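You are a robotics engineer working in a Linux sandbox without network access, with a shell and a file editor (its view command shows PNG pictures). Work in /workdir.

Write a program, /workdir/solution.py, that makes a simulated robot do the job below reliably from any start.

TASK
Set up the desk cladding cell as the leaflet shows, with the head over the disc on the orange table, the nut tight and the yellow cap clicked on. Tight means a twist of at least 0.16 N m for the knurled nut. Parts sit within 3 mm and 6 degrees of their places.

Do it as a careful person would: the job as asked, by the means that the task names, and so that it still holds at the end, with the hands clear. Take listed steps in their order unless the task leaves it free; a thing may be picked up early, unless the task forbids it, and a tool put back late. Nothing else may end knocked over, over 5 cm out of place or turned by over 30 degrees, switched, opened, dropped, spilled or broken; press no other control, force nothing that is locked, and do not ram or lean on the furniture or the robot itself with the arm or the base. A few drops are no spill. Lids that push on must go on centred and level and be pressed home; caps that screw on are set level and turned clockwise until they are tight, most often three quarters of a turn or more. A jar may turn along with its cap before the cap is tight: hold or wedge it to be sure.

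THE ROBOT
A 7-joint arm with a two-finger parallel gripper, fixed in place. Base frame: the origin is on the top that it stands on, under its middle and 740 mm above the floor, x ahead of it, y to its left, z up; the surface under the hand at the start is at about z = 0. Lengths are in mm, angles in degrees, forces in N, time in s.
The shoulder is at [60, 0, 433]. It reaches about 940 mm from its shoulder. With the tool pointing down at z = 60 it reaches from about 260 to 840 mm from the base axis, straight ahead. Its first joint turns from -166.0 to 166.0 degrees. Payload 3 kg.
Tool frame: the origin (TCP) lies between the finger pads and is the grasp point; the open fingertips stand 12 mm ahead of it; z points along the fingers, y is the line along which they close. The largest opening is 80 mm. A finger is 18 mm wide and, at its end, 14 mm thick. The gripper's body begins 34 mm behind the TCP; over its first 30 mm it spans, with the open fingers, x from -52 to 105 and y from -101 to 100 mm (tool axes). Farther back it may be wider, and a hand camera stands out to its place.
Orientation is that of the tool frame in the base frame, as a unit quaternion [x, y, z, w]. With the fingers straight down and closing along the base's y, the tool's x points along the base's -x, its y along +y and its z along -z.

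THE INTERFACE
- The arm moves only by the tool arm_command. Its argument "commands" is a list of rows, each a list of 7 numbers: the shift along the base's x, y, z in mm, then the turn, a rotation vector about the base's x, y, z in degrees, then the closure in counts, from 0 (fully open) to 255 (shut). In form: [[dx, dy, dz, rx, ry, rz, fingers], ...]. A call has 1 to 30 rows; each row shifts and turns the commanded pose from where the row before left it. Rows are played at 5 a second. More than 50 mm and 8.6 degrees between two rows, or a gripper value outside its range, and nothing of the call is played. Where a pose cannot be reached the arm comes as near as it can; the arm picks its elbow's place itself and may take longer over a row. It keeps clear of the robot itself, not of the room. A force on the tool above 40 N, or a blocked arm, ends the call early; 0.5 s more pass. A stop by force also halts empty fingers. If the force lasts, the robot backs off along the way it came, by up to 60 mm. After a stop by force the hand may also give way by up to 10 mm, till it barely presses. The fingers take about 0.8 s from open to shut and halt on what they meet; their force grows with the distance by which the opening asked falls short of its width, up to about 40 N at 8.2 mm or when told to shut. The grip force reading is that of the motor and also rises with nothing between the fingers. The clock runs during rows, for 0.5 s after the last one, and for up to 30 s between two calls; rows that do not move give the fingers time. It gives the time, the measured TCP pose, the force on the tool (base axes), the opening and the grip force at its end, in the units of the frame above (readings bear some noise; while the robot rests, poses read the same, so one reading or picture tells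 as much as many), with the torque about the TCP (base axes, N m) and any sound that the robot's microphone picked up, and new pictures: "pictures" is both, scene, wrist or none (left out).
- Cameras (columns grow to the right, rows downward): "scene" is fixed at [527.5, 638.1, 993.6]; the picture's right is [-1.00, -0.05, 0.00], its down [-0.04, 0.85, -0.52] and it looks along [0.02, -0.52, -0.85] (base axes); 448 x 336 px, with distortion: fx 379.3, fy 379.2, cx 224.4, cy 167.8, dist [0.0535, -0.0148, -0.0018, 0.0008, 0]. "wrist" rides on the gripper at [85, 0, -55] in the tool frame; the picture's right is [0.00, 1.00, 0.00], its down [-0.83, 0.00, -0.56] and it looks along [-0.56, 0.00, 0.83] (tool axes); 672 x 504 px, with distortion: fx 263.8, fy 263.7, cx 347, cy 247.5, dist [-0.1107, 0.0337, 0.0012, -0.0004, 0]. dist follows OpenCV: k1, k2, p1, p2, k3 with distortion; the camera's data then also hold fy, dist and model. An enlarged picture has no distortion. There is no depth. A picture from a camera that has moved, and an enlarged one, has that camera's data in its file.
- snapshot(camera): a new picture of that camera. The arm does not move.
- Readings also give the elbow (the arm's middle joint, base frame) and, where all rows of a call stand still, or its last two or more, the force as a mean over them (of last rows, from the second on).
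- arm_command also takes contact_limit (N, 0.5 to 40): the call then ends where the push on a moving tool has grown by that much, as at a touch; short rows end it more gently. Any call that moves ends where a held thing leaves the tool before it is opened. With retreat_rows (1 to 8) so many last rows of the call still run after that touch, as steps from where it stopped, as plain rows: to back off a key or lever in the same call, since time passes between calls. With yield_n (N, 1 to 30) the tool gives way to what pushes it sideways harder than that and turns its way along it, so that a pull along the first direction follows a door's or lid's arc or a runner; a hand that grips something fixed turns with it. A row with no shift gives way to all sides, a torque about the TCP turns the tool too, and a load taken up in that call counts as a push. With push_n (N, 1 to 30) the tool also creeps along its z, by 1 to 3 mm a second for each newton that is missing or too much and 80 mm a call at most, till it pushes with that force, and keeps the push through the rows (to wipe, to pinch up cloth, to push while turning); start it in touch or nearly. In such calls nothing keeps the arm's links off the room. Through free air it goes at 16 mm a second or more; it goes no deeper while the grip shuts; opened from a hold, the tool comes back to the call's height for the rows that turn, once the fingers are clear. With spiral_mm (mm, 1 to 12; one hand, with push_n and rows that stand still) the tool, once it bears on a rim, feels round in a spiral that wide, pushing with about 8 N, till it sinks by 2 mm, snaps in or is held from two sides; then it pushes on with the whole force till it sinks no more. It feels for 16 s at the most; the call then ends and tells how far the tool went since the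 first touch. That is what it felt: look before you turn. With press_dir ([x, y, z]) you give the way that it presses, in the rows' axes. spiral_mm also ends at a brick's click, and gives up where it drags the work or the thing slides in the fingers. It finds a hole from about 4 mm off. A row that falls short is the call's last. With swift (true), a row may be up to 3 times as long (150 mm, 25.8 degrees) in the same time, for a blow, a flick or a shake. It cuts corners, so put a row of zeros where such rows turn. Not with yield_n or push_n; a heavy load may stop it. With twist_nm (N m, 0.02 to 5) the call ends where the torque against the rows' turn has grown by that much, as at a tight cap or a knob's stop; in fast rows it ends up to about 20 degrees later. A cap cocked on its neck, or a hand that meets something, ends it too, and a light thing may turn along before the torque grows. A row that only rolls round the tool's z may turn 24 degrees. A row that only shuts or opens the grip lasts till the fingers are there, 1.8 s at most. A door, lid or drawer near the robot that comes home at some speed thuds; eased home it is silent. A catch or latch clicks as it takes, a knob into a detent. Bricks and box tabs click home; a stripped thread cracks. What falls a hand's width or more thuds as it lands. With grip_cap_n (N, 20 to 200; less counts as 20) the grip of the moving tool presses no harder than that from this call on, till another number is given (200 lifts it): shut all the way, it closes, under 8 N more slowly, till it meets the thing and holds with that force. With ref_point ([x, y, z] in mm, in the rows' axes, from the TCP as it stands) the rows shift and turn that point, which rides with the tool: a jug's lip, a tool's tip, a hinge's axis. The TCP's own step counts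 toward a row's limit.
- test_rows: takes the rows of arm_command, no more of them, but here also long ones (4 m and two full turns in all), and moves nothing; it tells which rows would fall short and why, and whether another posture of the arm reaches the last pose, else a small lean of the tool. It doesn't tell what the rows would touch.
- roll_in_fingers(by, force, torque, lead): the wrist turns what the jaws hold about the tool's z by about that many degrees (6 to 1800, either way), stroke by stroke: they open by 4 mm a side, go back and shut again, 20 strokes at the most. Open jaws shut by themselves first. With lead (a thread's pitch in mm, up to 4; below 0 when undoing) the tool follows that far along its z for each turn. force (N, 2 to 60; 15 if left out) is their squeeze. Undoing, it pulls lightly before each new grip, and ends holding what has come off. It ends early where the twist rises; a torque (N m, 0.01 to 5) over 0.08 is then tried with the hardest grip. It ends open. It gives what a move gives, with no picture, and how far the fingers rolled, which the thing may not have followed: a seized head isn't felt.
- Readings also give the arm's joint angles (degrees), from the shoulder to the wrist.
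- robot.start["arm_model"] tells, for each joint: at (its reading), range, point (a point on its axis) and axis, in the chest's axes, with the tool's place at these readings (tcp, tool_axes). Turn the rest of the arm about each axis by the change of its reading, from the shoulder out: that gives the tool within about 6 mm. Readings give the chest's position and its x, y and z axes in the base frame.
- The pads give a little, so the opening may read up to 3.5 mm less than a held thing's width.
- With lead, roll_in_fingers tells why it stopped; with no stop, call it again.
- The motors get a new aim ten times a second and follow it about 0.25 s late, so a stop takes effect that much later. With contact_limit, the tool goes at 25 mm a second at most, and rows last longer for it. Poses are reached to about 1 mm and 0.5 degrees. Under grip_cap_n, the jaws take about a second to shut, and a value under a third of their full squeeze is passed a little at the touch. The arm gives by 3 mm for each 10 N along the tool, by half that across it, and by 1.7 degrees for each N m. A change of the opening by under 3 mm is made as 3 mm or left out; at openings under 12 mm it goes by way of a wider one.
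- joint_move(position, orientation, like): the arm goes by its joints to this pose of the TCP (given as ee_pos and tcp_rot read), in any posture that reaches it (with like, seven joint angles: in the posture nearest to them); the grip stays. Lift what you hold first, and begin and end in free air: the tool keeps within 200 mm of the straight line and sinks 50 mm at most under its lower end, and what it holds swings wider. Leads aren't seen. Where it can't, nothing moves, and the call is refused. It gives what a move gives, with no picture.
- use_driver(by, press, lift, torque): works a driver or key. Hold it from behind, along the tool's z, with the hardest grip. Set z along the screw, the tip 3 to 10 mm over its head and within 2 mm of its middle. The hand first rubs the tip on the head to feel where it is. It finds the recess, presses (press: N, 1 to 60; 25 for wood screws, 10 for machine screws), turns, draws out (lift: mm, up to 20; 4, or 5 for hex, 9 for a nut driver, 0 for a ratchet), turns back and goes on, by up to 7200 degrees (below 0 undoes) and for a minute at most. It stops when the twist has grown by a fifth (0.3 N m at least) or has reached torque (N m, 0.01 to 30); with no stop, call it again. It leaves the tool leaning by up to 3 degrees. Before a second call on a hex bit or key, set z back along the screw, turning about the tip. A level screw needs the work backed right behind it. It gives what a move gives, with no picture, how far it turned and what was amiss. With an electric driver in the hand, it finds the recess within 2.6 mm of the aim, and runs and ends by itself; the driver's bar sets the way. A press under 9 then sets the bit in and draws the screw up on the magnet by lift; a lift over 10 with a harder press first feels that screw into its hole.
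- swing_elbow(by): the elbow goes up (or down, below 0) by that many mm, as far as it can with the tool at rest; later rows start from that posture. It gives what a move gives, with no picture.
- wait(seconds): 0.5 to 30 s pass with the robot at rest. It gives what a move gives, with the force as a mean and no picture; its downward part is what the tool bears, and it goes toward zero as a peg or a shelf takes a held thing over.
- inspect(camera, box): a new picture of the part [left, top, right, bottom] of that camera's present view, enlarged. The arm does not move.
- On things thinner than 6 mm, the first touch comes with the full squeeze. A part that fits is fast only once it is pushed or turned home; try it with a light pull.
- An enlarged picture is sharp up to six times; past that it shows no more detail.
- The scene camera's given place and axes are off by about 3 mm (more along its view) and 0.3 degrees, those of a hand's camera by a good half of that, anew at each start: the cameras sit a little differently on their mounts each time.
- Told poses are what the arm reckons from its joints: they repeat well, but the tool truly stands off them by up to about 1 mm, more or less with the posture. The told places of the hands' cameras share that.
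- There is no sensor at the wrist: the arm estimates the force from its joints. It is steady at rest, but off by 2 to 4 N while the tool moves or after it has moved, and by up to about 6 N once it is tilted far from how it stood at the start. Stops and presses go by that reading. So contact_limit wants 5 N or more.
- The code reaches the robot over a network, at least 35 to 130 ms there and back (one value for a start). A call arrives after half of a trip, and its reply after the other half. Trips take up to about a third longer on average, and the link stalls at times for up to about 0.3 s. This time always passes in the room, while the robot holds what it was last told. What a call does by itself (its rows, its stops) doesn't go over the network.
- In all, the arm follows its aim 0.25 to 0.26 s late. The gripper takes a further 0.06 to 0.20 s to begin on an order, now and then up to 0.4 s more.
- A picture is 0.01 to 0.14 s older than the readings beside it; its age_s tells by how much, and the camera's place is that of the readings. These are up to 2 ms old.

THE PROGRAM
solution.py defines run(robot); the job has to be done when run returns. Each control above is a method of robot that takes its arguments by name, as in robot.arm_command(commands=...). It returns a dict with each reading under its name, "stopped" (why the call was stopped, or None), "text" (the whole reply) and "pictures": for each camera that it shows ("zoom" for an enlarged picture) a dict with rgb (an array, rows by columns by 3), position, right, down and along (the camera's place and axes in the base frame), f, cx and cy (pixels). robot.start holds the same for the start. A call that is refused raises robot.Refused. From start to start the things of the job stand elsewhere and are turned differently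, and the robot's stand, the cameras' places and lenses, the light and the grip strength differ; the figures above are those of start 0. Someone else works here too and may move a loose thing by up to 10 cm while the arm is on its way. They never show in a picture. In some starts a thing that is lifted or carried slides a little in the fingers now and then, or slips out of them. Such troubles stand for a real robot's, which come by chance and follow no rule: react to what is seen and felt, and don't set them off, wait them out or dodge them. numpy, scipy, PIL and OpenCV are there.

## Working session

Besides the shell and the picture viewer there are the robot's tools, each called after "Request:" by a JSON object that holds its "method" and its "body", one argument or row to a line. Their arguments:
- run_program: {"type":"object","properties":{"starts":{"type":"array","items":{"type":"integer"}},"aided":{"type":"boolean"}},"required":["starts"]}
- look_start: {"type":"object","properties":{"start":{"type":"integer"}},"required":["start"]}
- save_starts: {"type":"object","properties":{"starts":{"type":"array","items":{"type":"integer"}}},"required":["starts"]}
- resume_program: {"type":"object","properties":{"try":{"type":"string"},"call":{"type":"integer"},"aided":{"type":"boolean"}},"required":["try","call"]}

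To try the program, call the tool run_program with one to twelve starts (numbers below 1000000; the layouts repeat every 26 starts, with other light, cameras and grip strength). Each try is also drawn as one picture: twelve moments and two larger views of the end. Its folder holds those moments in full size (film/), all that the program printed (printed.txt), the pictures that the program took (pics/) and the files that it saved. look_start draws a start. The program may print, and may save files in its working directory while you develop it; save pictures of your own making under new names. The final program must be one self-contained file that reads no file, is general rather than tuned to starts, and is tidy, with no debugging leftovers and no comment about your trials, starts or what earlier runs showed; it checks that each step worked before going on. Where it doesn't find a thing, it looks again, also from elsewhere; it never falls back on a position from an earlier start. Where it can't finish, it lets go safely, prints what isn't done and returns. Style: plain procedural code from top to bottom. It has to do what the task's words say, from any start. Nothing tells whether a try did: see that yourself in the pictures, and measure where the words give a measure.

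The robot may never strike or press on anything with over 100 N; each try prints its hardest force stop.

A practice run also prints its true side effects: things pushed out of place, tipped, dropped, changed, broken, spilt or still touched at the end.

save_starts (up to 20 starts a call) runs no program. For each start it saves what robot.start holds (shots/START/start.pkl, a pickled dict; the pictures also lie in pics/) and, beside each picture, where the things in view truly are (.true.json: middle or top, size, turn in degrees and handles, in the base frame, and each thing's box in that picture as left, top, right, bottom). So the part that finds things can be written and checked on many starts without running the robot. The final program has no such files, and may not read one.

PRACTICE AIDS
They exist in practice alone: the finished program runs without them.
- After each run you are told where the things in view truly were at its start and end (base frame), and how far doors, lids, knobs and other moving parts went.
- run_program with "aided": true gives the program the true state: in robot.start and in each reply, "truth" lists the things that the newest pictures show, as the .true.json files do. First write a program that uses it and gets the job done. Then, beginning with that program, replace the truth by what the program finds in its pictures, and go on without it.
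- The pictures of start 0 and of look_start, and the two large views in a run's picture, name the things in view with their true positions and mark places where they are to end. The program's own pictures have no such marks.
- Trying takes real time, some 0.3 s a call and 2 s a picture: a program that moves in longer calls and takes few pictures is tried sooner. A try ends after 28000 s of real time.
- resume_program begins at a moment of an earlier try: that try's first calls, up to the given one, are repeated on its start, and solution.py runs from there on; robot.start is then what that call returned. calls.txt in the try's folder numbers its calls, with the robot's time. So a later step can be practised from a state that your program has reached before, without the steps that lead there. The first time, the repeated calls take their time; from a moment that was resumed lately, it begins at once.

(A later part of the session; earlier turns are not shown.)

```bash
cd /workdir && cat src/60_planning.py src/70_handling.py
```

```text
# ---------------------------------------------------------------- choosing grasps

@lru_cache(None)
def grasps(name):
    """The tool poses in a part's frame that hold it, each with the jaws' width and a cost."""
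    found, points = [], skin(SHAPES[name], 4)
    for x, y, z, spin, width, cost in GRIPS[name]:
        for lean in range(-170, 181, 10):
            tool = pose([x, y, z], turn(Z, spin) @ turn(Y, lean) @ DOWN) @ pose(-PAD * Z)
            if distance(HAND, unapply(tool, points)).min() > 4:
                found.append((tool, width, cost))
    return [np.array(column) for column in zip(*found)]


def variants(name, T):
    """The poses of a part that look the same as this one."""
    spins = np.array([0] if name == "arm" else range(0, 360, 15) if name in ROUND else [0, 180])
    if name in ROUND and abs(T[2, 2]) < 0.98:
        spins = np.degrees(np.arctan2(T[2, 1], T[2, 0])) + np.array([0, 180])
    return np.array([T @ pose(rotation=turn(Z, spin)) for spin in spins])


def alike(name, T, near):
    """The variant of a part's pose that is turned most like another pose."""
    if name in ROUND:
        return pose(T[:3, 3], swing(near[:3, 2], T[:3, 2]) @ near[:3, :3])
    return min(variants(name, T), key=lambda other: np.linalg.norm(rotation_between(other, near)))


def seat_pose(seat):
    return S.things[seat.host] @ seat.at if seat.host else seat.at


def stances(name, seat):
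    """The poses that a part may have in the fingers at a seat. A sheet may be taken, and a little less racked, askew."""
    stands = variants(name, seat_pose(seat))
    if name in SHEETS and seat.host != "plate":
        pivot, tilts = (Z * 0, (0, -4, 4)) if seat.host else (Z * (SHAPES[name][0][4] - 9), range(-25, 26, 5))
        return np.concatenate([stands @ about(pivot, [0, 0, 0, tilt, 0, 0]) for tilt in tilts])
    return stands


def options_at(name, seat, ground, choice=None):
    """For each grasp, the best way to stand at a seat with it: its cost, the part's pose, a drop, and joint angles."""
    holds, widths, hold_costs = choice or grasps(name)
    stands = stances(name, seat)
    tools = stands[:, None] @ holds
    cost, drop, joints = np.full(tools.shape[:2], np.inf), np.zeros(tools.shape[:2]), np.zeros(tools.shape[:2] + (7,))
    askew = np.abs(tools[..., 2, 1])
    usable = (tools[..., 2, 2] < (-0.995 if seat is SEATS["nut"] else -0.42)) & ((askew < 0.15) | (name in SHEETS))
    usable &= (hold_costs < ROUGH) | (seat.host is None)
    for width in set(widths):
        chosen = usable & (widths == width)
        jaws = np.concatenate([skin(fingers(width + room), 3) for room in (1, JAW_ROOM)])
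        tight, wide = (np.minimum(headroom(heights, tools[chosen], jaws), headroom(heights, tools[chosen], skin(HAND, 7)) - 3)
                       for heights in (ground.tight, ground.wide))
        drop[chosen] = np.maximum(0, 1.4 - tight)
        cost[chosen] = np.where(drop[chosen] > seat.drop, np.inf, drop[chosen] / 10 + 1.2 * (wide < tight - 3) * (wide < 1))
    lean = np.arccos(np.clip(-tools[..., 2, 2], -1, 1))
    cost += lean + 2 * lean ** 2 + 12 * askew * (name in SHEETS)
    chosen = np.isfinite(cost)
    if chosen.any():
        joints[chosen], effort = postures(tools[chosen], ground, seat.depth + 50)
        cost[chosen] += effort
    best = cost.argmin(0), np.arange(len(holds))
    return SimpleNamespace(seat=seat, cost=cost[best], stand=stands[best[0]], drop=drop[best], joints=joints[best])


def free_spot(ground):
    """A place on the desk with room round it, at an easy distance from the robot."""
    spots = apply(S.things["cell"], np.stack(np.meshgrid(range(-240, 121, 10), range(130, 561, 10), 0), -1).reshape(-1, 3))
    room = 2 * cv2.distanceTransform((ground.bare < 1).astype(np.uint8), cv2.DIST_L2, 5)[map_index(spots)]
    reach = np.linalg.norm(spots[:, :2] - S.shoulder[:2], axis=1)
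    return spots[np.argmax(np.minimum(room, 125) - 0.35 * np.maximum(np.abs(reach - 520) - 50, 0))]


def stopovers(name, ground):
    """Seats at which a part can be put down, to be taken anew."""
    if name in SHEETS:
        return [seat for seat in IN_RACK if ground.tight[map_index(seat_pose(seat)[:3, 3])] < 40]
    spot = free_spot(ground)
    rests = [ON_CONE, TIP_UP] if name == "nozzle" else [rest for rest in RESTS[name] if rest != ON_HEAD]
    turns = [turn(Z, yaw) @ turn(rest, 1) for rest in rests
             for yaw in range(0, 1 if name in ROUND and rest == UPRIGHT else 360, 45)]
    return [IN_TUBE] * (name == "nozzle") + [Seat(None, resting(name, rotation, spot), 0, 0) for rotation in turns]


def overhung(name, without):
    """Whether another loose part lies on this one."""
    above = height_map([other for other in S.things if other not in LOOSE or other in (name, *without, *S.seated)])
    points = apply(S.things[name], skin(SHAPES[name], 3))
    return (above.bare[map_index(points)] > points[:, 2].max() + 2).any()


def plan(name, seat, doubts=0, without=()):
    """The first move of the cheapest way to bring a part to a seat, or None. Doubts are extra costs of its grasps."""
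    ground, here = height_map((name, *without)), S.things[name]
    holds, widths, hold_costs = choice = [column.copy() for column in grasps(name)]
    if S.held:
        holds[S.grasp] = np.linalg.inv(S.in_hand)
    elif name not in S.seated and overhung(name, without):
        return None
    source = Seat(None, here, S.seated[name].depth if name in S.seated else 20, 0)
    stops = [options_at(name, place, ground, choice) for place in (source, seat)]
    stops[0].cost = np.where(np.arange(len(holds)) == S.grasp, 0, np.inf) if S.held else stops[0].cost + doubts
    stops[1].cost += doubts
    if (stops[0].cost + stops[1].cost + hold_costs).min() > REGRASP:
        stops += [options_at(name, place, ground, choice) for place in stopovers(name, ground)]
    costs = np.array([stop.cost for stop in stops])
    moves = costs[:, None] + costs + hold_costs + REGRASP
    rest_of_way = np.where(np.arange(len(stops)) == 1, 0, np.inf)
    for _ in stops:
        rest_of_way[2:] = (moves.min(2) + rest_of_way).min(1)[2:]
    total = moves[0] + rest_of_way[:, None]
    if not np.isfinite(total.min()):
        return None
    to, k = np.unravel_index(total.argmin(), total.shape)
    ends = [SimpleNamespace(seat=stop.seat, stance=np.linalg.inv(seat_pose(stop.seat)) @ stop.stand[k], drop=stop.drop[k],
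                            joints=stop.joints[k]) for stop in (stops[0], stops[to])]
    log("plan", name, "to", ends[1].seat.host, "final" if to == 1 else "stopover", "cost", total.min() - REGRASP, stops[0].cost[k], stops[to].cost[k], "grip", apply(holds[k], PAD * Z), "leans", [round(angle(-Z, (seat_pose(e.seat) @ e.stance @ holds[k])[:3, 2])) for e in ends], "askew", [round(90 - angle(-Z, (seat_pose(e.seat) @ e.stance @ holds[k])[:3, 1])) for e in ends], "drop", ends[1].drop)  #DBG
    return SimpleNamespace(name=name, grasp=k, hold=holds[k], width=widths[k], source=ends[0], target=ends[1])


def corridors(points, ground):
    """The headings and lengths by which a part can slide over the desk, each with the room that it gains."""
    low, tall = (2 * cv2.distanceTransform((ground.bare < height).astype(np.uint8), cv2.DIST_L2, 5) for height in (1, 45))
    room, lengths = np.minimum(low, 30) + np.minimum(tall, 130) / 2, np.arange(0, 101, 5)
    for heading in range(0, 360, 5):
        moved = points + lengths[:, None, None] * (turn(Z, heading) @ X)
        rubbing = (moved[..., 2] + 3 < ground.bare[map_index(moved)]).sum(1)
        merit = room[map_index(moved)].mean(1) - np.abs(np.linalg.norm(moved[:, 0, :2] - S.shoulder[:2], axis=1) - 520) / 15
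        for k in 8, 14, 20:
            if rubbing[:k + 1].max() <= rubbing[0] + 2 and merit[k] > merit[0] + 3:
                yield heading, lengths[k], merit[k] - merit[0]


def strokes_to_try(points, ground):
    """Ways to push a part, the simplest first: the heading, the length, four turns of the tool, its opening and its height."""
    plain = product(corridors(points, ground), range(0, 360, 90), [0], range(-25, 26, 5), (-0.1, 0.1), (0, 78), [3.5])
    strokes = np.array([(*way, *rest) for way, *rest in plain]).reshape(-1, 9)
    varied = strokes + S.chance.normal(size=strokes.shape) * [0, 0, 0, 0, 7, 10, 12, 0, 0]
    varied[:, 8] += S.chance.random(len(varied)) ** 2 * 0.4 * np.ptp(points[:, 2])
    strokes = np.concatenate([strokes, varied])
    costs = np.abs(strokes[:, 4:]) @ [1 / 3, 1 / 5, 1 / 3, 1 / 40, 1] - strokes[:, 2]
    return np.delete(strokes[costs.argsort()], 2, 1)


def plan_push(name):
    """A stroke of the fingers that pushes a part into the open: its two ends, joint angles and an opening; or None."""
    ground, crowded, hand = height_map([name]), height_map(), skin(HAND, 9)
    points, centre = apply(S.things[name], skin(SHAPES[name], 5)), apply(S.things[name], middle(SHAPES[name]))
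    foot, top = max(points[:, 2].min(), 0), points[:, 2].max()
    for margin, stroke in product(("tight", "bare"), strokes_to_try(points, ground)):
        heading, length, spin, skew, lean, askew, opening, tip = stroke
        way, R = turn(Z, heading) @ X, turn(Z, heading + spin + skew) @ turn(Y, lean) @ turn(X, askew) @ DOWN
        jaws = skin(fingers(opening), 4)
        finger = jaws[(jaws[:, 1] * R[2, 1] <= 0) | (opening == 0)] @ R.T
        low = finger[finger[:, 2] - finger[:, 2].min() < top - foot - tip]
        front = low[low @ way > (low @ way).max() - 3].mean(0)
        rear = centre + way * (((points - centre) @ way).min() - 3)
        tools = np.tile(pose([*(rear - front)[:2], foot + tip - finger[:, 2].min()], R), (25, 1, 1))
        tools[:, :3, 3] += np.linspace(-4, length + 2, 25)[:, None] * way
        checks = (crowded, tools[:1], hand), (crowded, tools[:1], jaws), (ground, tools, jaws), (ground, tools, hand)
        if all(headroom(getattr(heights, margin), *what).min() > 2 for heights, *what in checks):
            joints, effort = postures(tools[[0, -1]], ground, 70)
            if effort.max() < 6 and np.abs(joints[0] - joints[1]).max() < 1:
                log("push", name, tools[0, :3, 3], tools[-1, :3, 3], margin, stroke, effort)  #DBG
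                return tools[0], tools[-1], joints[0], opening


def hemmed_in_later(name):
    """Whether the parts that go on before this one would leave no way to take it."""
    if name not in S.things or np.linalg.norm(unapply(S.things["cell"], S.things[name][:3, 3])[:2]) > 240:
        return False
    now = dict(S.things)
    for other in LOOSE[:LOOSE.index(name)]:
        S.things[other] = seat_pose(SEATS[other])
    ground = height_map([other for other in LOOSE[LOOSE.index(name):]])
    S.things = now
    return np.isinf(options_at(name, Seat(None, now[name], 20, 0), ground).cost).all()


# ---------------------------------------------------------------- measuring close up

def mismatch(name, T, other):
    """How far apart a part's middle is in two poses, and by how much it is turned."""
    centre = middle(SHAPES[name])
    return np.linalg.norm(apply(T, centre) - apply(other, centre)), np.linalg.norm(rotation_between(alike(name, T, other), other))


def sits_on(name, seat):
    """Whether a part is in a seat. It can't be too deep, so that much of the measure is left out."""
    place = seat_pose(seat)
    shift, tilt = mismatch(name, lifted(S.things[name], np.clip((place - S.things[name])[2, 3], 0, 3)), place)
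    log("seated", name, shift, tilt, dbg_true(name, S.things[name]))  #DBG
    return shift < 2.5 and tilt < 2.5 if name in SHEETS else shift < 3 and tilt < 5


def update(name, T):
    """Notes a thing's pose. What is fixed to it or sits on it goes along."""
    change, group = T @ np.linalg.inv(S.things[name]), list(FIXED) if name in FIXED else [name]
    for other, seat in S.seated.items():
        group += [other] * (seat.host in group)
    for other in group:
        S.things[other] = change @ S.things[other]


def levelled(T, centre):
    """The pose set upright by a turn about a point."""
    return pose(centre, swing(T[:3, 2], Z)) @ pose(-centre) @ T


def forget(name):
    S.things.pop(name, None)
    S.seated.pop(name, None)


def measure_host(seat, views):
    """Refines the pose of the thing that a seat is on."""
    guess, lean = S.things[seat.host], 1
    if seat.host in FIXED:
        guess, lean = lifted(guess, -guess[2, 3]), 0.3
    result = fit(seat.host, guess, views, [4, 4, 0.7, lean, lean, 2], 4)
    log("host", seat.host, "share", result.share, "moved", (result.T @ seat.at)[:3, 3] - seat_pose(seat)[:3, 3], rotation_between(S.things[seat.host], result.T))  #DBG
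    if result.share > 0.3:
        update(seat.host, levelled(result.T, apply(result.T @ seat.at, Z * seat.depth)))


def measure_held(views):
    """Refines how the held part sits in the fingers, where it may have slid and turned."""
    name, before, tool = S.held, S.in_hand, views[0].tool

    def refined(guess):
        return fit(name, guess, views, [2, 0.3, 1.5, 0.3, 2, 0.3], 3, tool[:3, :3], 0.05)

    results = [refined(tool @ before)]
    if name in SHEETS or min(results[0].share, results[0].newest) < 0.55:
        leans = np.arange(-20, 21) * min(60 / radius(SHAPES[name]), 1.5)
        spans = np.arange(-7.5, 8, 1.5), 0, np.arange(-7.5, 13, 1.5), 0, leans, 0
        results += map(refined, scan(name, tool @ before, views, tool @ pose(PAD * Z), spans))
    result = max(results, key=lambda other: other.share + 0.08 * (other is results[0]))
    S.in_hand = np.linalg.inv(tool) @ result.T
    log("held", name, "share", result.share, len(results), "moved", apply(S.in_hand, middle(SHAPES[name])) - apply(before, middle(SHAPES[name])), rotation_between(before, S.in_hand), "first", results[0].share, results[0].newest, dbg_true(name, result.T))  #DBG
    views[0].in_front[name] = SHAPES[name], result.T
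    if max(mismatch(name, S.in_hand, before)) > 4:
        raise Trouble(f"the {name} has slid in the fingers")


def measure_part(name, views):
    """Adds a close view of a part and refines its pose; a part that is not there is forgotten."""
    before = S.things[name]
    views.append(close_up(outline(name, before), 12))
    doubt = [0.15, 3, 0.1, 1.5, 0.03, 1] if name in SHEETS else [5, 5, 1.5, 1.5, 1.5, 3]
    result = fit(name, before, views, doubt, 5, before[:3, :3] if name in SHEETS else np.eye(3))
    if result.newest < 0.45 and name not in SHEETS:
        results = [fit(name, lifted(before, rise), views[-1:], [10, 10, 5, 3, 3, 8], 12) for rise in (0, 6, -6)]
        result = max(result, *results, key=lambda other: other.newest)
    log("part", name, "share", result.share, result.newest, "moved", apply(result.T, middle(SHAPES[name])) - apply(before, middle(SHAPES[name])), rotation_between(before, result.T))  #DBG
    if result.newest < (0.2 if name in SHEETS else 0.35):
        forget(name)
        raise Trouble(f"the {name} is not where it was")
    S.things[name] = result.T


# ---------------------------------------------------------------- taking and putting

def come_over(tool, joints):
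    travel(tool, inverse(tool[None], joints[None])[0][0], height_map())


def feel_down(tool, force):
    """Goes slowly to a pose till something pushes back."""
    return play(steps_between(S.aim, tool, 1.5), contact_limit=force)


def take(move):
    name, planned = move.name, S.things[move.name]

    def tool(height):
        return lifted(S.things[name] @ move.source.stance @ move.hold, height)

    askew = 25 * abs(tool(0)[2, 1])
    set_jaws(move.width + JAW_ROOM + askew)
    come_over(tool(70), move.source.joints)
    views = []
    for height in 30, 0:
        measure_part(name, views)
        if max(mismatch(name, S.things[name], planned)) > 5:
            raise Trouble(f"the {name} lies a little differently")
        play(steps_between(S.aim, tool(height), 25), contact_limit=9)
        if max(off_by(tool(height))) > 2.5:
            raise Trouble(f"something is in the way of the fingers at the {name}")
    set_jaws(0)
    log("grip", name, move.width, S.opening, S.force)  #DBG
    if not -4.5 < S.opening - move.width < 2 + askew or S.opening < 1.5:
        set_jaws(move.width + JAW_ROOM + askew)
        forget(name)
        raise Trouble(f"the fingers did not get hold of the {name}")
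    miss = np.linalg.inv(S.tool) @ tool(0)
    S.in_hand = nudge(np.append(miss[:3, 3], rotation_between(pose(), miss)) * [1, 0, 1, 0, 1, 0]) @ np.linalg.inv(move.hold)
    S.held, S.held_width, S.grasp = name, min(S.opening, move.width), move.grasp
    S.seated.pop(name, None)
    line(lifted(S.aim, move.source.seat.depth + 20), stride=12)


def let_go():
    S.things[S.held], S.held = S.tool @ S.in_hand, None
    set_jaws(S.held_width + JAW_ROOM + 1)
    play(steps_between(S.aim, lifted(S.aim, 60), 15))
    S.aim = S.tool


def line_up(end):
    """Measures the held part and its seat from two heights, and steers the part down to just over the seat's mouth."""
    def stand(height):
        return lifted(seat_pose(end.seat) @ end.stance, end.seat.depth + height)

    come_over(stand(50) @ np.linalg.inv(S.in_hand), end.joints)
    views, trim = [], np.zeros(3)
    for height in 12, 8:
        both = np.concatenate([outline(S.held, S.tool @ S.in_hand), outline(S.held, stand(0))])
        views.append(close_up(both, 22))
        from_afar = close_up(both, 12, "scene")
        if end.seat.host:
            measure_host(end.seat, views)
            register([from_afar], end.seat.host, 1.5)
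        measure_held([views[-1], from_afar])
        line(stand(height) @ np.linalg.inv(S.in_hand), stride=12, contact_limit=9)
    for before, height in (8, 5), (5, 2.5):
        trim += (stand(before) - S.tool @ S.in_hand)[:3, 3] * [0.8, 0.8, 0]
        line(pose(trim) @ stand(height) @ np.linalg.inv(S.in_hand))
    log("   steer", (stand(2.5) - S.tool @ S.in_hand)[:3, 3], trim)  #DBG
    return trim + (stand(2.5) - S.tool @ S.in_hand)[:3, 3] * [0.8, 0.8, 0]


def corner_first(end, trim):
    """Dips one lower corner of a sheet into its slot, slides it to the slot's end, and lets the other corner in."""
    ground, points, ways = height_map(), np.concatenate([skin(HAND, 7), skin(fingers(S.opening), 3)]), []
    for tilt, side in product((5, 3.5, 2), (1, -1)):
        stages = (-4, 2.5 + 1.5 * tilt, tilt), (-4, 0, tilt), (3.5, 0, tilt), (3.5, max(-6, end.drop - end.seat.depth), 0)
        stands = np.array([pose([side * along, 0, end.seat.depth + rise], turn(Y, side * lean)) for along, rise, lean in stages])
        tools = pose(trim) @ seat_pose(end.seat) @ stands @ end.stance @ np.linalg.inv(S.in_hand)
        if inverse(tools, np.tile(S.joints, (len(tools), 1)))[1].all():
            ways.append((min(headroom(ground.tight, tools, points).min(), 3) + tilt / 3
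                         + np.clip(headroom(ground.wide, tools, points).min(), 0, 8) / 20, tools))
    log("   corner", [round(float(way[0]), 1) for way in ways])  #DBG
    if ways:
        tools = max(ways, key=lambda way: way[0])[1]
        line(tools[0], stride=8)
        for first, last in zip(tools, tools[1:]):
            feel_down(last @ np.linalg.inv(first) @ S.aim, 8)


def lower(end):
    """Lowers the held part into its seat, and feels for the hole if it catches on the rim."""
    trim, sheet = line_up(end), S.held in SHEETS
    goal = lifted(seat_pose(end.seat) @ end.stance, end.drop + LAST_BIT.get(S.held, 0) * (end.seat is SEATS[S.held]))
    if end.drop:
        goal = lifted(goal, np.clip(4 - headroom(height_map().tight, goal[None] @ np.linalg.inv(S.in_hand), skin(HAND, 7))[0], 0, 2.5))

    def caught():
        log("short", (S.tool @ S.in_hand - goal)[:3, 3], S.force)  #DBG
        allowed = 0.56 * (end.seat.depth - end.drop) if sheet else max(min(0.55 * end.seat.depth, 4.5), end.drop)
        return end.seat.host and (S.tool @ S.in_hand - goal)[2, 3] > allowed

    if sheet:
        corner_first(end, trim)
    bottom = pose(trim - Z * (2 if end.drop == 0 else 0)) @ goal @ np.linalg.inv(S.in_hand)
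    feel_down(bottom, 7)
    if caught():
        if sheet:
            feel_down(bottom, 10)
        else:
            play([np.zeros(6)] * 5, push_n=10, spiral_mm=3, press_dir=[0, 0, -1])
    check_arrival(S.tool, {"stopped": None})
    if caught():
        raise Trouble(f"the {S.held} does not go in")


def ease_off():
    """Takes back the part of the last move that only pressed."""
    give = (S.tool - S.aim)[:3, 3]
    play(steps_between(S.aim, pose([*give[:2] * (S.held in SHEETS), max(give[2], 0)]) @ S.aim, 5))


def roll(degrees, torque):
    reply = note(S.robot.roll_in_fingers(by=degrees, force=30, torque=torque, lead=1.25))
    S.aim, S.closure = S.tool, closure_for(S.opening)
    return reply["stopped"]


def tighten_nut():
    """Turns the nut down till the twist is past what makes it tight, and then a little harder if the grip allows."""
    for _ in range(6):
        stop = roll(1800, 0.21)
        if stop:
            break
    tight = "torque asked for" in str(stop)
    if tight:
        roll(90, 0.3)
    return tight


def click_cap():
    """Presses harder step by step, as the arm gives about 3 mm for 10 N, till the cap is heard to snap on."""
    for _ in range(8):
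        if "snap" in S.heard or (S.tool - S.aim)[2, 3] > 9 or play([[0, 0, -1, 0, 0, 0]] * 2)["stopped"]:
            break
    return "snap" in S.heard


def look_at_seat(name, seat):
    """Looks from a little way off whether a part is in a seat or on its rim, and tells how well the best pose fits."""
    place, sheet = seat_pose(seat), name in SHEETS
    look_down(place[:3, 3], max(place[2, 3] + 250, 380), height_map(), place[:3, 1] if sheet else None)
    views = [close_up(outline(name, place), 25, camera) for camera in ("wrist", "scene")]
    if sheet:
        measure_host(seat, views[:1])
    register(views[1:], seat.host, 1.5)
    place, heights = seat_pose(seat), np.arange(0, seat.depth + 3, 2)
    if sheet:
        spans = np.arange(-14, 15, 2), 0, heights, np.arange(-6, 6.1, 1), np.arange(-6, 6.1, 1), 0
    else:
        spans = np.arange(-6, 7, 1.5), np.arange(-6, 7, 1.5), heights, 0, 0, 0
    results = [fit(name, guess, views, [3, 3, 2, 1.5, 1.5, 1.5], 3) for guess in [place] + scan(name, place, views, place, spans)]
    best = max(results, key=lambda result: result.share + 0.02 * (result is results[0]))
    log("at seat", name, seat.host, [round(float(r.share), 2) for r in results], apply(np.linalg.inv(seat_pose(seat)) @ best.T, middle(SHAPES[name])) - middle(SHAPES[name]), rotation_between(pose(), np.linalg.inv(seat_pose(seat)) @ best.T))  #DBG
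    if best.share > 0.45 and (sheet or colour_fits(name, best.T, views[:1])):
        S.things[name] = best.T
    else:
        forget(name)


def put(end):
    name, seat, fasten = S.held, end.seat, {"nut": tighten_nut, "cap": click_cap}.get(S.held)
    S.heard = ""
    lower(end)
    if fasten and seat.host:
        if not fasten():
            raise Trouble(f"the {name} does not get fast")
        S.seated[name] = seat
    ease_off()
    if name in TOWARD_POST and seat.host:
        play([[*S.things["cell"][:3, :2] @ TOWARD_POST[name], 0, 0, 0]])
    let_go()
    if seat.host:
        S.things[name] = alike(name, seat_pose(seat), S.things[name])
    if name in SHEETS:
        look_at_seat(name, seat)
    elif name not in S.seated:
        measure_part(name, [])
    if seat.host:
        if name not in S.things or not sits_on(name, seat):
            raise Trouble(f"the {name} does not sit right")
        S.seated[name] = seat


def push(name):
    stroke = plan_push(name)
    if not stroke:
        forget(name)
        raise Trouble(f"there is no way to take the {name}")
    start, end, joints, opening = stroke
    set_jaws(opening)
    come_over(lifted(start, 70), joints)
    before = S.things[name]
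    measure_part(name, [])
    shift = pose((S.things[name] - before)[:3, 3] * [1, 1, 0])
    line(shift @ start, contact_limit=9)
    forget(name)
    line(shift @ end, contact_limit=12)
    line(pose(8 * unit((start - end)[:3, 3])) @ S.aim, lifted(S.aim, 70))
```

```bash
cd /workdir && cat src/80_job.py src/05_debug.py tmp/drops.py build.py t34.py t2.py
```

```text
# ---------------------------------------------------------------- looking round

def look_for_cell():
    ground = height_map(floor=270)
    spots = [orange_spot(view) for view in S.cameras.values()] + [np.array([550, y, 0]) for y in (0, 300, -300)]
    for spot in spots:
        if spot is not None:
            look_down(spot, 480, ground)
            found = find_cell(make_view(S.robot.snapshot(camera="wrist")["pictures"]["wrist"], "wrist"))
            if found:
                return levelled(found.T, found.T[:3, 3])
    raise Trouble("the cell is nowhere to be seen")


def calibrate_camera():
    """Looks at the cell from four sides; that tells how the camera sits on the hand, and where the cell is."""
    ground, cell = height_map(), S.things["cell"]
    tools = np.array([pose([*cell[:2, 3], 300], turn(Z, yaw) @ DOWN) for yaw in range(0, 360, 15)])
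    joints, effort = postures(tools, ground)
    first = np.argmin(effort + 3 * np.abs(joints[:, 6] + np.pi))
    travel(tools[first], joints[first], ground)
    views = []
    for quarter in range(4):
        if quarter:
            by_joints(S.aim @ pose(rotation=turn(Z, 90)), S.joints + np.eye(7)[6] * np.pi / 2)
        views.append(close_up(outline("cell", cell)))
    result = fit("cell", cell, views, [20, 20, 0.3, 0.3, 0.3, 5], 12, mount_doubt=2.5)
    log("calibration", result.share, result.mount_error, (S.mount @ nudge(result.mount_error))[:3, 3])  #DBG
    S.mount_error = result.mount_error
    update("cell", levelled(lifted(result.T, -result.T[2, 3]), result.T[:3, 3] * [1, 1, 0]))


def tour_of_desk():
    """Takes the hand's camera over each part of the desk in turn."""
    ground = height_map(floor=100)
    for x, y in (80, -20), (80, 200), (80, 420), (-170, 420), (-170, 200), (-170, -20):
        yield look_down(apply(S.things["cell"], [x, y, 0]), 480, ground)


def look_closer(name, T):
    """The fits of a part that hold in two near views, from above and from one side."""
    spot, views = apply(T, middle(SHAPES[name])), []
    for face in None, unit((spot - S.shoulder) * [1, 1, 0]):
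        look_down(spot, 380, height_map(floor=100), face)
        views.append(close_up(spot[None], 80))
    return [result for result in search(name, views, spot, 70, FLOORS) if result.share > 0.47]


def find_parts(views, spot, spread, floors):
    """Checks the loose parts against the views, and searches round a spot for those that are not in their places."""
    for name in LOOSE:
        if name in S.things and name not in S.seated:
            result = fit(name, S.things[name], views, [3, 3, 0.5, 0.5, 0.5, 3], 4, slack=0.7)
            log("   check", name, result.share, result.surplus)  #DBG
            if result.share < 0.35 and result.surplus < -10:
                forget(name)
    for name in "arm", "body", "nozzle", "cap", "nut", "lens", "disc", "block", "collar":
        tried = []
        for guess in [] if name in S.things else search(name, views, spot, spread, floors):
            if name not in S.things and len(tried) < 2 and all(mismatch(name, guess.T, T)[0] > 35 for T in tried):
                tried.append(guess.T)
                with suppress(Trouble):
                    for found in [guess] if is_plain(guess) and len(views) > 1 else look_closer(name, guess.T)[:1]:
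                        S.things[name] = found.T
                        log("found", name, apply(found.T, middle(SHAPES[name])), round(angle(found.T[:3, 2], Z)), found.share, found.surplus, "guess", guess.share, dbg_true(name, found.T))  #DBG
                log("phantom", name, apply(guess.T, middle(SHAPES[name])), guess.share) if name not in S.things else 0  #DBG


def survey():
    cell = look_for_cell()
    S.things.update({name: cell for name in FIXED}, leaflet=cell @ pose([170, 320, 0], turn(Y, 27)))
    for name, seat in zip(["guard"] + PANELS, IN_RACK):
        S.things[name], S.seated[name] = seat_pose(seat), seat
    calibrate_camera()
    views, from_afar = zip(*[(overview(), close_up(outline("cell", S.things["cell"]), 25, "scene")) for _ in tour_of_desk()])
    from_afar = sorted(from_afar, key=lambda view: len(edges_in_view(view, "plate", S.things["plate"])[0]))[-2:]
    for doubt in 7, 3:
        register(from_afar, "plate", doubt)
    S.cameras["scene"].T = from_afar[0].T
    del S.things["leaflet"]
    S.things["leaflet"] = find_leaflet(views)
    find_parts(views, apply(S.things["cell"], [-20, 190, 0]), 432, FLOORS[:1])
    dump("things", S.things)  #DBG


def look_again(name):
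    """Finds a part anew: first round where the hand is, then all over the desk."""
    spot = S.tool[:3, 3] * [1, 1, 0]
    for seat in [SEATS[name]] + (IN_RACK if name in SHEETS else [IN_TUBE] * (name == "nozzle")):
        near = seat.host in S.things and np.linalg.norm((seat_pose(seat)[:3, 3] - spot)[:2]) < 90
        if near and name not in S.things and not any(other is seat for other in S.seated.values()):
            look_at_seat(name, seat)
            if name in S.things and sits_on(name, seat) and name not in LAST_BIT:
                S.seated[name] = seat
    others = apply(S.things["cell"], list(product((-220, 0, 220), range(-440, 700, 220), [0])))
    others = others[np.abs(np.linalg.norm((others - S.shoulder)[:, :2], axis=1) - 530) < 330]
    for spot in [spot, *sorted(others, key=lambda other: np.linalg.norm(other - spot))]:
        if name in LOOSE and name not in S.things:
            with suppress(Trouble):
                look_down(spot, 450, height_map(floor=100))
                find_parts([overview()], spot, 220, FLOORS)
    if name not in S.things:
        raise Trouble(f"the {name} is nowhere to be seen")


# ---------------------------------------------------------------- the job

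def back_off():
    """After a mishap: takes the hand up, and notes whether it is empty."""
    play(steps_between(S.tool, lifted(S.tool, np.clip(330 - S.tool[2, 3], 0, 80)), 15))
    if S.held and (S.closure < 255 or S.opening < max(1.5, S.held_width - 12)):
        forget(S.held)
        S.held = None
    if S.held:
        S.held_width = min(S.held_width, S.opening)


def set_aside(name):
    bring(name, stopovers(name, height_map([name]))[0], False)


def make_way(name, seat):
    """Takes away a neighbour that keeps the hand from a part, or else pushes the part into the open."""
    for other in LOOSE:
        near = other in S.things and np.linalg.norm((S.things[other] - S.things[name])[:3, 3]) < 170
        if near and other != name and other not in S.seated and plan(name, seat, without=[other]):
            return set_aside(other)
    push(name)


def bring(name, seat, may_clear=True):
    """Brings a part to a seat, by way of stopovers if need be, and tries again after mishaps."""
    doubts = np.zeros(len(grasps(name)[0]))
    for _ in range(12):
        if name not in S.things:
            look_again(name)
        if S.seated.get(name) is seat:
            return
        move = plan(name, seat, doubts)
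        if S.held and not move:
            break
        try:
            if not move:
                make_way(name, seat) if may_clear else push(name)
                continue
            if not S.held:
                take(move)
            put(move.target)
            if move.target.seat is seat:
                return
        except Trouble as trouble:
            log("TROUBLE", trouble)  #DBG
            back_off()
            if move and name in S.things:
                doubts[move.grasp] += 2.5
    raise Trouble(f"the {name} could not be put in its place")


def withdraw():
    """Sets down what is still held, and takes the hand up, clear of everything."""
    if S.held:
        with suppress(Trouble):
            set_aside(S.held)
    with suppress(Trouble):
        if S.held:
            feel_down(lifted(S.aim, -S.aim[2, 3]), 7)
            let_go()
    with suppress(Trouble):
        look_down(S.things.get("cell", S.tool)[:3, 3], 480, height_map())


def run(robot):
    begin(robot)
    try:
        survey()
        for name in LOOSE + PANELS[:2]:
            if name == "arm":
                for other in filter(hemmed_in_later, LOOSE[4:]):
                    with suppress(Trouble):
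                        set_aside(other)
            bring(name, SEATS[name])
        bring("guard", IN_RACK[1])
        for name in "panel 3", "guard":
            bring(name, SEATS[name])
    except Trouble as trouble:
        print("Gave up:", trouble)
    withdraw()
    dbg_final()  #DBG
    left = [name for name in SEATS if S.seated.get(name) is not SEATS[name]]
    print("Not done: " + ", ".join(left) if left else "The cell is set up.")
# ---- debugging aids, left out of the final build
import os, pickle, time
np.set_printoptions(precision=2, suppress=True, linewidth=220)
DBG = SimpleNamespace(file=None, t0=time.time(), truth={}, sim=0, n=0, quiet=False, colour=False, save=True)
def log(*a):
    if DBG.quiet: return
    if DBG.file is None: DBG.file = open("log.txt", "w")
    print(f"[{DBG.sim:.0f}s {time.time()-DBG.t0:.0f}r]", *[round(float(x), 2) if isinstance(x, (float, np.floating)) else x for x in a], file=DBG.file, flush=True)
def dbg_reply(r):
    DBG.sim = r["time"]; DBG.n += 1
    odd = [l for l in r["text"].split("\n") if l.split(":")[0] not in ("time", "ee_pos", "tcp_rot", "force", "moment", "opening", "grip_force", "joint angles", "elbow", "chest position", "chest axes", "joints allow a turn about the tool's z of", "mean force", "stops so far")]
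    log("   .", r["ee_pos"], "F", r["force"], "op", r["opening"], r["grip_force"], "q", np.round(r["joint angles"]).astype(int), *odd)
    seen = {}; DBG.latest = r.get("truth", [])
    for t in r.get("truth", []):
        k = t["name"]; seen[k] = seen.get(k, 0) + 1; k += str(seen[k])
        old = DBG.truth.get(k)
        if old and "panel" not in k and (np.linalg.norm(np.subtract(old["centre"], t["centre"])) > 1.5 or abs(old["tilt"] - t["tilt"]) > 1):
            log("      truth", t["name"], t["centre"], "yaw", t["yaw"], "tilt", t["tilt"])
        DBG.truth[k] = t
def dump(name, what):
    pickle.dump(what, open(name + ".pkl", "wb"))


def dbg_view(view):
    if DBG.quiet or not DBG.save: return
    DBG.views = getattr(DBG, "views", 0) + 1
    d = {k: v for k, v in vars(view).items() if k != "soft"}
    d["rgb"] = cv2.imencode(".png", d["rgb"])[1]
    dump(f"view{DBG.views:03d}", dict(view=d, things=dict(S.things), held=S.held, in_hand=getattr(S, "in_hand", None), opening=S.opening, mount_error=S.mount_error, seated={k: tuple(v) for k, v in S.seated.items()}))
    log("      view", DBG.views)


TRUE_NAMES = dict(disc="workpiece", block="die", collar="collar", arm="head arm", nut="nut", nozzle="nozzle", body="body", lens="lens", cap="dust", guard="guard")
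def dbg_true(name, T):
    c = apply(T, middle(SHAPES[name]))
    ts = [t for t in getattr(DBG, "latest", []) if TRUE_NAMES.get(name, "panel") in t["name"]]
    if not ts: return "unseen"
    t = min(ts, key=lambda t: np.linalg.norm(t["centre"] - c))
    return f"TRUE-EST {np.round(t['centre'] - c, 1)} tilt {t['tilt']}/{angle(T[:3, 2], Z):.1f}"
def dbg_final():
    seen = []
    for cam in "scene", "wrist":
        S.robot.snapshot(camera=cam); note(S.robot.wait(seconds=0.5)); seen += DBG.latest
    DBG.latest, ideal, out = seen, dict(S.things), []
    for name, seat in SEATS.items():
        ideal[name] = ideal[seat.host] @ seat.at
        out.append(name + " " + dbg_true(name, ideal[name]).replace("TRUE-EST ", "").split("/")[0])
    log("FINAL", "; ".join(out))


_by_joints, _take, _travel = by_joints, take, travel
DBG.dropped, DBG.budget = {}, None
DROP_NAMES = LOOSE
def travel(tool, joints, ground):
    if S.held in DROP_NAMES and S.held not in DBG.dropped:
        whole = np.linalg.norm((tool - S.tool)[:3, 3]) * 1.15
        DBG.budget = DBG.rng.uniform(20, whole)
    else:
        DBG.budget = None
    _travel(tool, joints, ground)
    DBG.budget = None
def by_joints(tool, joints, halvings=3):
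    way = (tool - S.tool)[:3, 3]; d = np.linalg.norm(way)
    if DBG.budget is not None and S.held:
        if DBG.budget < d:
            DBG.dropped[S.held] = 1
            share = DBG.budget / d; DBG.budget = None
            n = int(d / 40) + 1; k = max(1, int(round(n * share)))
            steps = steps_between(S.aim, tool, 40); k = max(1, int(len(steps) * share)); wide = closure_for(S.opening + 14)
            rows = [[*r, 255 if i < k - 2 else wide] for i, r in enumerate(steps[:k + 1])][-30:] + [[0] * 6 + [wide]] * 2
            reply = note(S.robot.arm_command(commands=rows[:30])); S.aim = S.tool
            log("FORCED DROP", S.held, S.tool[:3, 3], "cell", unapply(S.things["cell"], S.tool[:3, 3]), reply.get("heard"))
            set_jaws(0)
            raise Trouble(f"the {S.held} slipped in the fingers")
        DBG.budget -= d
    return _by_joints(tool, joints, halvings)
def run(robot):
    begin(robot)
    DBG.rng = np.random.default_rng(int(abs(robot.start["ee_pos"][0] * 1000 + robot.start["ee_pos"][1] * 10)))
    try:
        survey()
        for name in LOOSE:
            if name == "arm":
                for other in filter(hemmed_in_later, LOOSE[4:]):
                    with suppress(Trouble):
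                        set_aside(other)
            bring(name, SEATS[name])
    except Trouble as trouble:
        print("Gave up:", trouble)
    withdraw()
    dbg_final()
    print("Not done:", [name for name in LOOSE if S.seated.get(name) is not SEATS[name]])
import sys,glob,re
final='final' in sys.argv
extra=[a for a in sys.argv[1:] if a.endswith('.py')]
fs=sorted(f for f in glob.glob('/workdir/src/[1-9]*.py'))
if not final: fs.insert(1,'/workdir/src/05_debug.py')
t=''.join(open(f).read() for f in fs+extra)
if final: t=''.join(l for l in t.splitlines(True) if '#DBG' not in l)
open('/workdir/solution.py','w').write(t.rstrip()+'\n')
if not final and not extra: open('/workdir/sol.py','w').write(t)
# usage: t34.py run:k1,k2[,k3]:name[:x,y] ... : general search on saved close views
from vw import *
ims=[]
for a in sys.argv[1:]:
    if a=='-v': continue
    run,ks,name,*xy=a.split(':'); run_begin(run); views=[load_view(run,int(k)) for k in ks.split(',')]
    S.things.pop(name,None); v=views[0]; ray=v.T[:3,:3]@[*((np.array(v.rgb.shape[1::-1])/2-v.centre)/v.f),1]; spot=v.T[:3,3]+ray*(15-v.T[2,3])/ray[2]
    DBG.quiet='-v' not in sys.argv; t=time.time(); r=search_askew(name,views,spot)
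    print(a,round(time.time()-t),'s',[(apply(x.T,middle(SHAPES[name])).round(1).tolist(),round(angle(x.T[:3,2],Z)),round(float(x.share),2),round(x.surplus)) for x in r[:3]])
    ims.append(cv2.resize(draw(views[0],{name:r[0].T} if r else {}),(448,336),interpolation=cv2.INTER_AREA))
ims+=[ims[0]*0]*(-len(ims)%3)
cv2.imwrite('tmp/m.png',np.vstack([np.hstack(ims[i:i+3]) for i in range(0,len(ims),3)]))
from off import *
for n in [int(a) for a in sys.argv[1:]] or STARTS:
    DBG.quiet=True; d=prep(n); S.things['leaflet']=find_leaflet(d.survey); out=[]; t=time.time()
    for name in ['arm','body','nozzle','cap','nut','lens','disc','block','collar']:
        r=search(name,d.survey,apply(d.C,[-20,190,0]),432,FLOORS[:1])
        if not r: out.append(name+' NOT FOUND'); continue
        k=len(r); r=r[0]; S.things[name]=r.T; tr=d.truth.get(name); e=np.linalg.norm(apply(r.T,middle(SHAPES[name]))-tr['centre']) if tr else -1
        if e>3 or not is_plain(r): out.append(f"{name} e{e:.1f} tilt {angle(r.T[:3,2],Z):.0f} {r.share:.2f} {r.surplus:.0f} n{k};")
    print(n,*out,round(time.time()-t))
```

```bash
cd /workdir && cat ed.py vw.py lg.py off.py | head -120; grep -n "FLOORS" -r src *.py | grep -v "^sol" | head
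```

```text
def sub(f,a,b,n=1):
    f='/workdir/src/'+f; t=open(f).read(); assert t.count(a)>=1,(f,a); open(f,'w').write(t.replace(a,b) if n==0 else t.replace(a,b,n))
def cut(f,a,b,new):
    f='/workdir/src/'+f; t=open(f).read(); i=t.index(a); j=t.index(b,i) if b else len(t); open(f,'w').write(t[:i]+new+t[j:])
from off import *
# usage: vw.py run out scale n1 n2 ... : draws the model over saved views
def load_view(run,k):
    d=pickle.load(open(f'runs/{run}/view{k:03d}.pkl','rb')); v=d['view']; v['rgb']=cv2.imdecode(v['rgb'],1); v=unslim(v)
    S.things=d['things']; S.held=d['held']; S.in_hand=d['in_hand']; S.opening=d['opening']; S.mount_error=d['mount_error']; S.seated={k:Seat(*s) for k,s in d['seated'].items()}
    S.seated={k:next((o for o in list(SEATS.values())+IN_RACK+[IN_TUBE] if o.host==s.host and np.allclose(o.at,s.at)),s) for k,s in S.seated.items()}
    S.tool=getattr(v,'tool',None)
    if S.held: v.in_front[S.held]=SHAPES[S.held],v.tool@S.in_hand; S.things[S.held]=v.tool@S.in_hand
    return v
if __name__=='__main__':
    run=sys.argv[1]; run_begin(run); ims=[]
    for k in sys.argv[2:]:
        v=load_view(run,int(k)); ims.append(draw(v,S.things if '+' not in k else {}))
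    ims+=[ims[0]*0]*(len(ims)%2)
    cv2.imwrite('tmp/m.png',np.vstack([np.hstack(ims[i:i+2]) for i in range(0,len(ims),2)])); print(ims[0].shape)
import sys,re,glob,signal
signal.signal(signal.SIGPIPE,signal.SIG_DFL)
# usage: lg.py RUN[/] [pattern] [-v] [t0:t1]
args=[a for a in sys.argv[1:] if a!='-v' and not re.fullmatch(r'\d+:\d+',a)]
span=[tuple(map(int,a.split(':'))) for a in sys.argv[1:] if re.fullmatch(r'\d+:\d+',a)] or [(0,1e9)]
run=args[0]; pat=args[1] if len(args)>1 else '.'
for f in sorted(glob.glob(f'/workdir/runs/{run}/log.txt') or glob.glob(f'/workdir/runs/{run}*/log.txt')):
    print('==',f.split('/')[-2])
    for l in open(f):
        l=re.sub(r'\s+',' ',l.strip()); l=re.sub(r'^\[(\d+)s \d+r\]',r'\1',l).replace('[ ','[').replace(' ]',']')
        m=re.match(r'\d+',l)
        if not m or not span[0][0]<=int(m[0])<=span[0][1] or 'view offset' in l: continue
        l=l.replace('the force on the tool changed by as much as was asked','TOUCH').split('; the commanded')[0].replace(', ',' ')
        if re.match(r'\d+ \. ',l):
            m=re.search(r' q \[.*?\] ?(.*)',l)
            if '-v' not in sys.argv:
                if not m[1] or 'TOUCH' in m[1] and 'heard' not in m[1]: continue
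                l=l.split(' F ')[0]+' '+m[1]
        elif re.match(r'\d+ (cand|truth|travel|view|steer|cell)',l) and '-v' not in sys.argv and pat=='.': continue
        if re.search(pat,l): print(l[:200])
import glob, json, pickle, time, sys
import sol
from sol import *
NAMES={'workpiece disc':'disc','small die block':'block','height collar':'collar','head arm':'arm','knurled nut':'nut','powder nozzle':'nozzle','head body':'body','lens barrel':'lens','yellow dust cap':'cap','gold spatter guard':'guard','leaflet':'leaflet'}
DBG.file=sys.stdout; DBG.save=False
def unslim(d):
    v=SimpleNamespace(**d); v.soft=cv2.GaussianBlur(v.rgb.astype(np.float32)+20,(0,0),0.8); v.level=np.percentile(v.soft.mean(2),75); v.mask=None; v.slack=getattr(v,"slack",0); return v
def truth(n):
    out={}
    for cam in 'scene','wrist':
        j=json.load(open(f'shots/{n}/pics/000_{cam}.true.json'))
        for t in (j['things'] if isinstance(j,dict) else j):
            if t['name'] in NAMES: out[NAMES[t['name']]]=t
    return out
def load(n):
    d=pickle.load(open(sorted(glob.glob(f'runs/00[678]_start{n}/data.pkl'))[-1],'rb'))
    start=pickle.load(open(f'shots/{n}/start.pkl','rb'))
    q=DBG.quiet; DBG.quiet=True; begin(SimpleNamespace(start=start)); DBG.quiet=q
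    return SimpleNamespace(C=d['C'],first=unslim(d['first']),calib=[unslim(v) for v in d['calib']],survey=[unslim(v) for v in d['survey']],truth=truth(n))
def draw(view,items,scale=1):
    im=cv2.resize(view.rgb[...,::-1].copy(),None,fx=scale,fy=scale,interpolation=cv2.INTER_CUBIC)
    for name,T in items.items():
        if name=='stand': continue
        P,_=edges_in_view(view,name,T)
        for u,v in np.round((project(view,apply(T,P))+.5)*scale-.5).astype(int): im[v,u]=(0,255,0); im[min(v+1,im.shape[0]-1),u]=(255,0,255)
    return im
STARTS=[0,1,2,3,4,5,7,8,9,10,12,15,17]
def prep(n):
    d=load(n); S.things['cell']=d.C
    r=fit('cell',d.C,d.calib,[20,20,.3,.3,.3,5],12,mount_doubt=2.5); C=r.T; S.mount_error=r.mount_error
    C=pose([*C[:2,3],0],turn(Z,np.degrees(np.arctan2(C[1,0],C[0,0]))))
    for k in 'cell','plate','rack','holder': S.things[k]=C
    for k,T in zip(['guard']+PANELS,RACK_SLOTS): S.things[k]=C@T
    for v in d.survey+[d.first]: v.T=v.told@nudge(S.mount_error)
    d.C=C; return d
def true_pose(name,t):
    R=turn(Z,t['yaw'])@turn(X,t['tilt'])
    return pose(np.array(t['centre'])-R@middle(SHAPES[name]),R)

def run_view(run,k,opening=80):
    f=glob.glob(f'runs/{run}/pics/{k:03d}_*.json')[0]; j=json.load(open(f)); j['rgb']=cv2.imread(f[:-4]+'png')[...,::-1]
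    S.opening=opening; return make_view(j,'scene' not in f)
def run_begin(run):
    n=int(run.split('start')[1])%26; start=pickle.load(open(f'shots/{n}/start.pkl','rb'))
    q=DBG.quiet; DBG.quiet=True; begin(SimpleNamespace(start=start)); DBG.quiet=q
    S.things=pickle.load(open(f'runs/{run}/things.pkl','rb'))
src/80_job.py:48:    return [result for result in search(name, views, spot, 70, FLOORS) if result.share > 0.47]
src/80_job.py:84:    find_parts(views, apply(S.things["cell"], [-20, 190, 0]), 432, FLOORS[:1])
src/80_job.py:103:                find_parts([overview()], spot, 220, FLOORS)
t2.py:5:        r=search(name,d.survey,apply(d.C,[-20,190,0]),432,FLOORS[:1])
```

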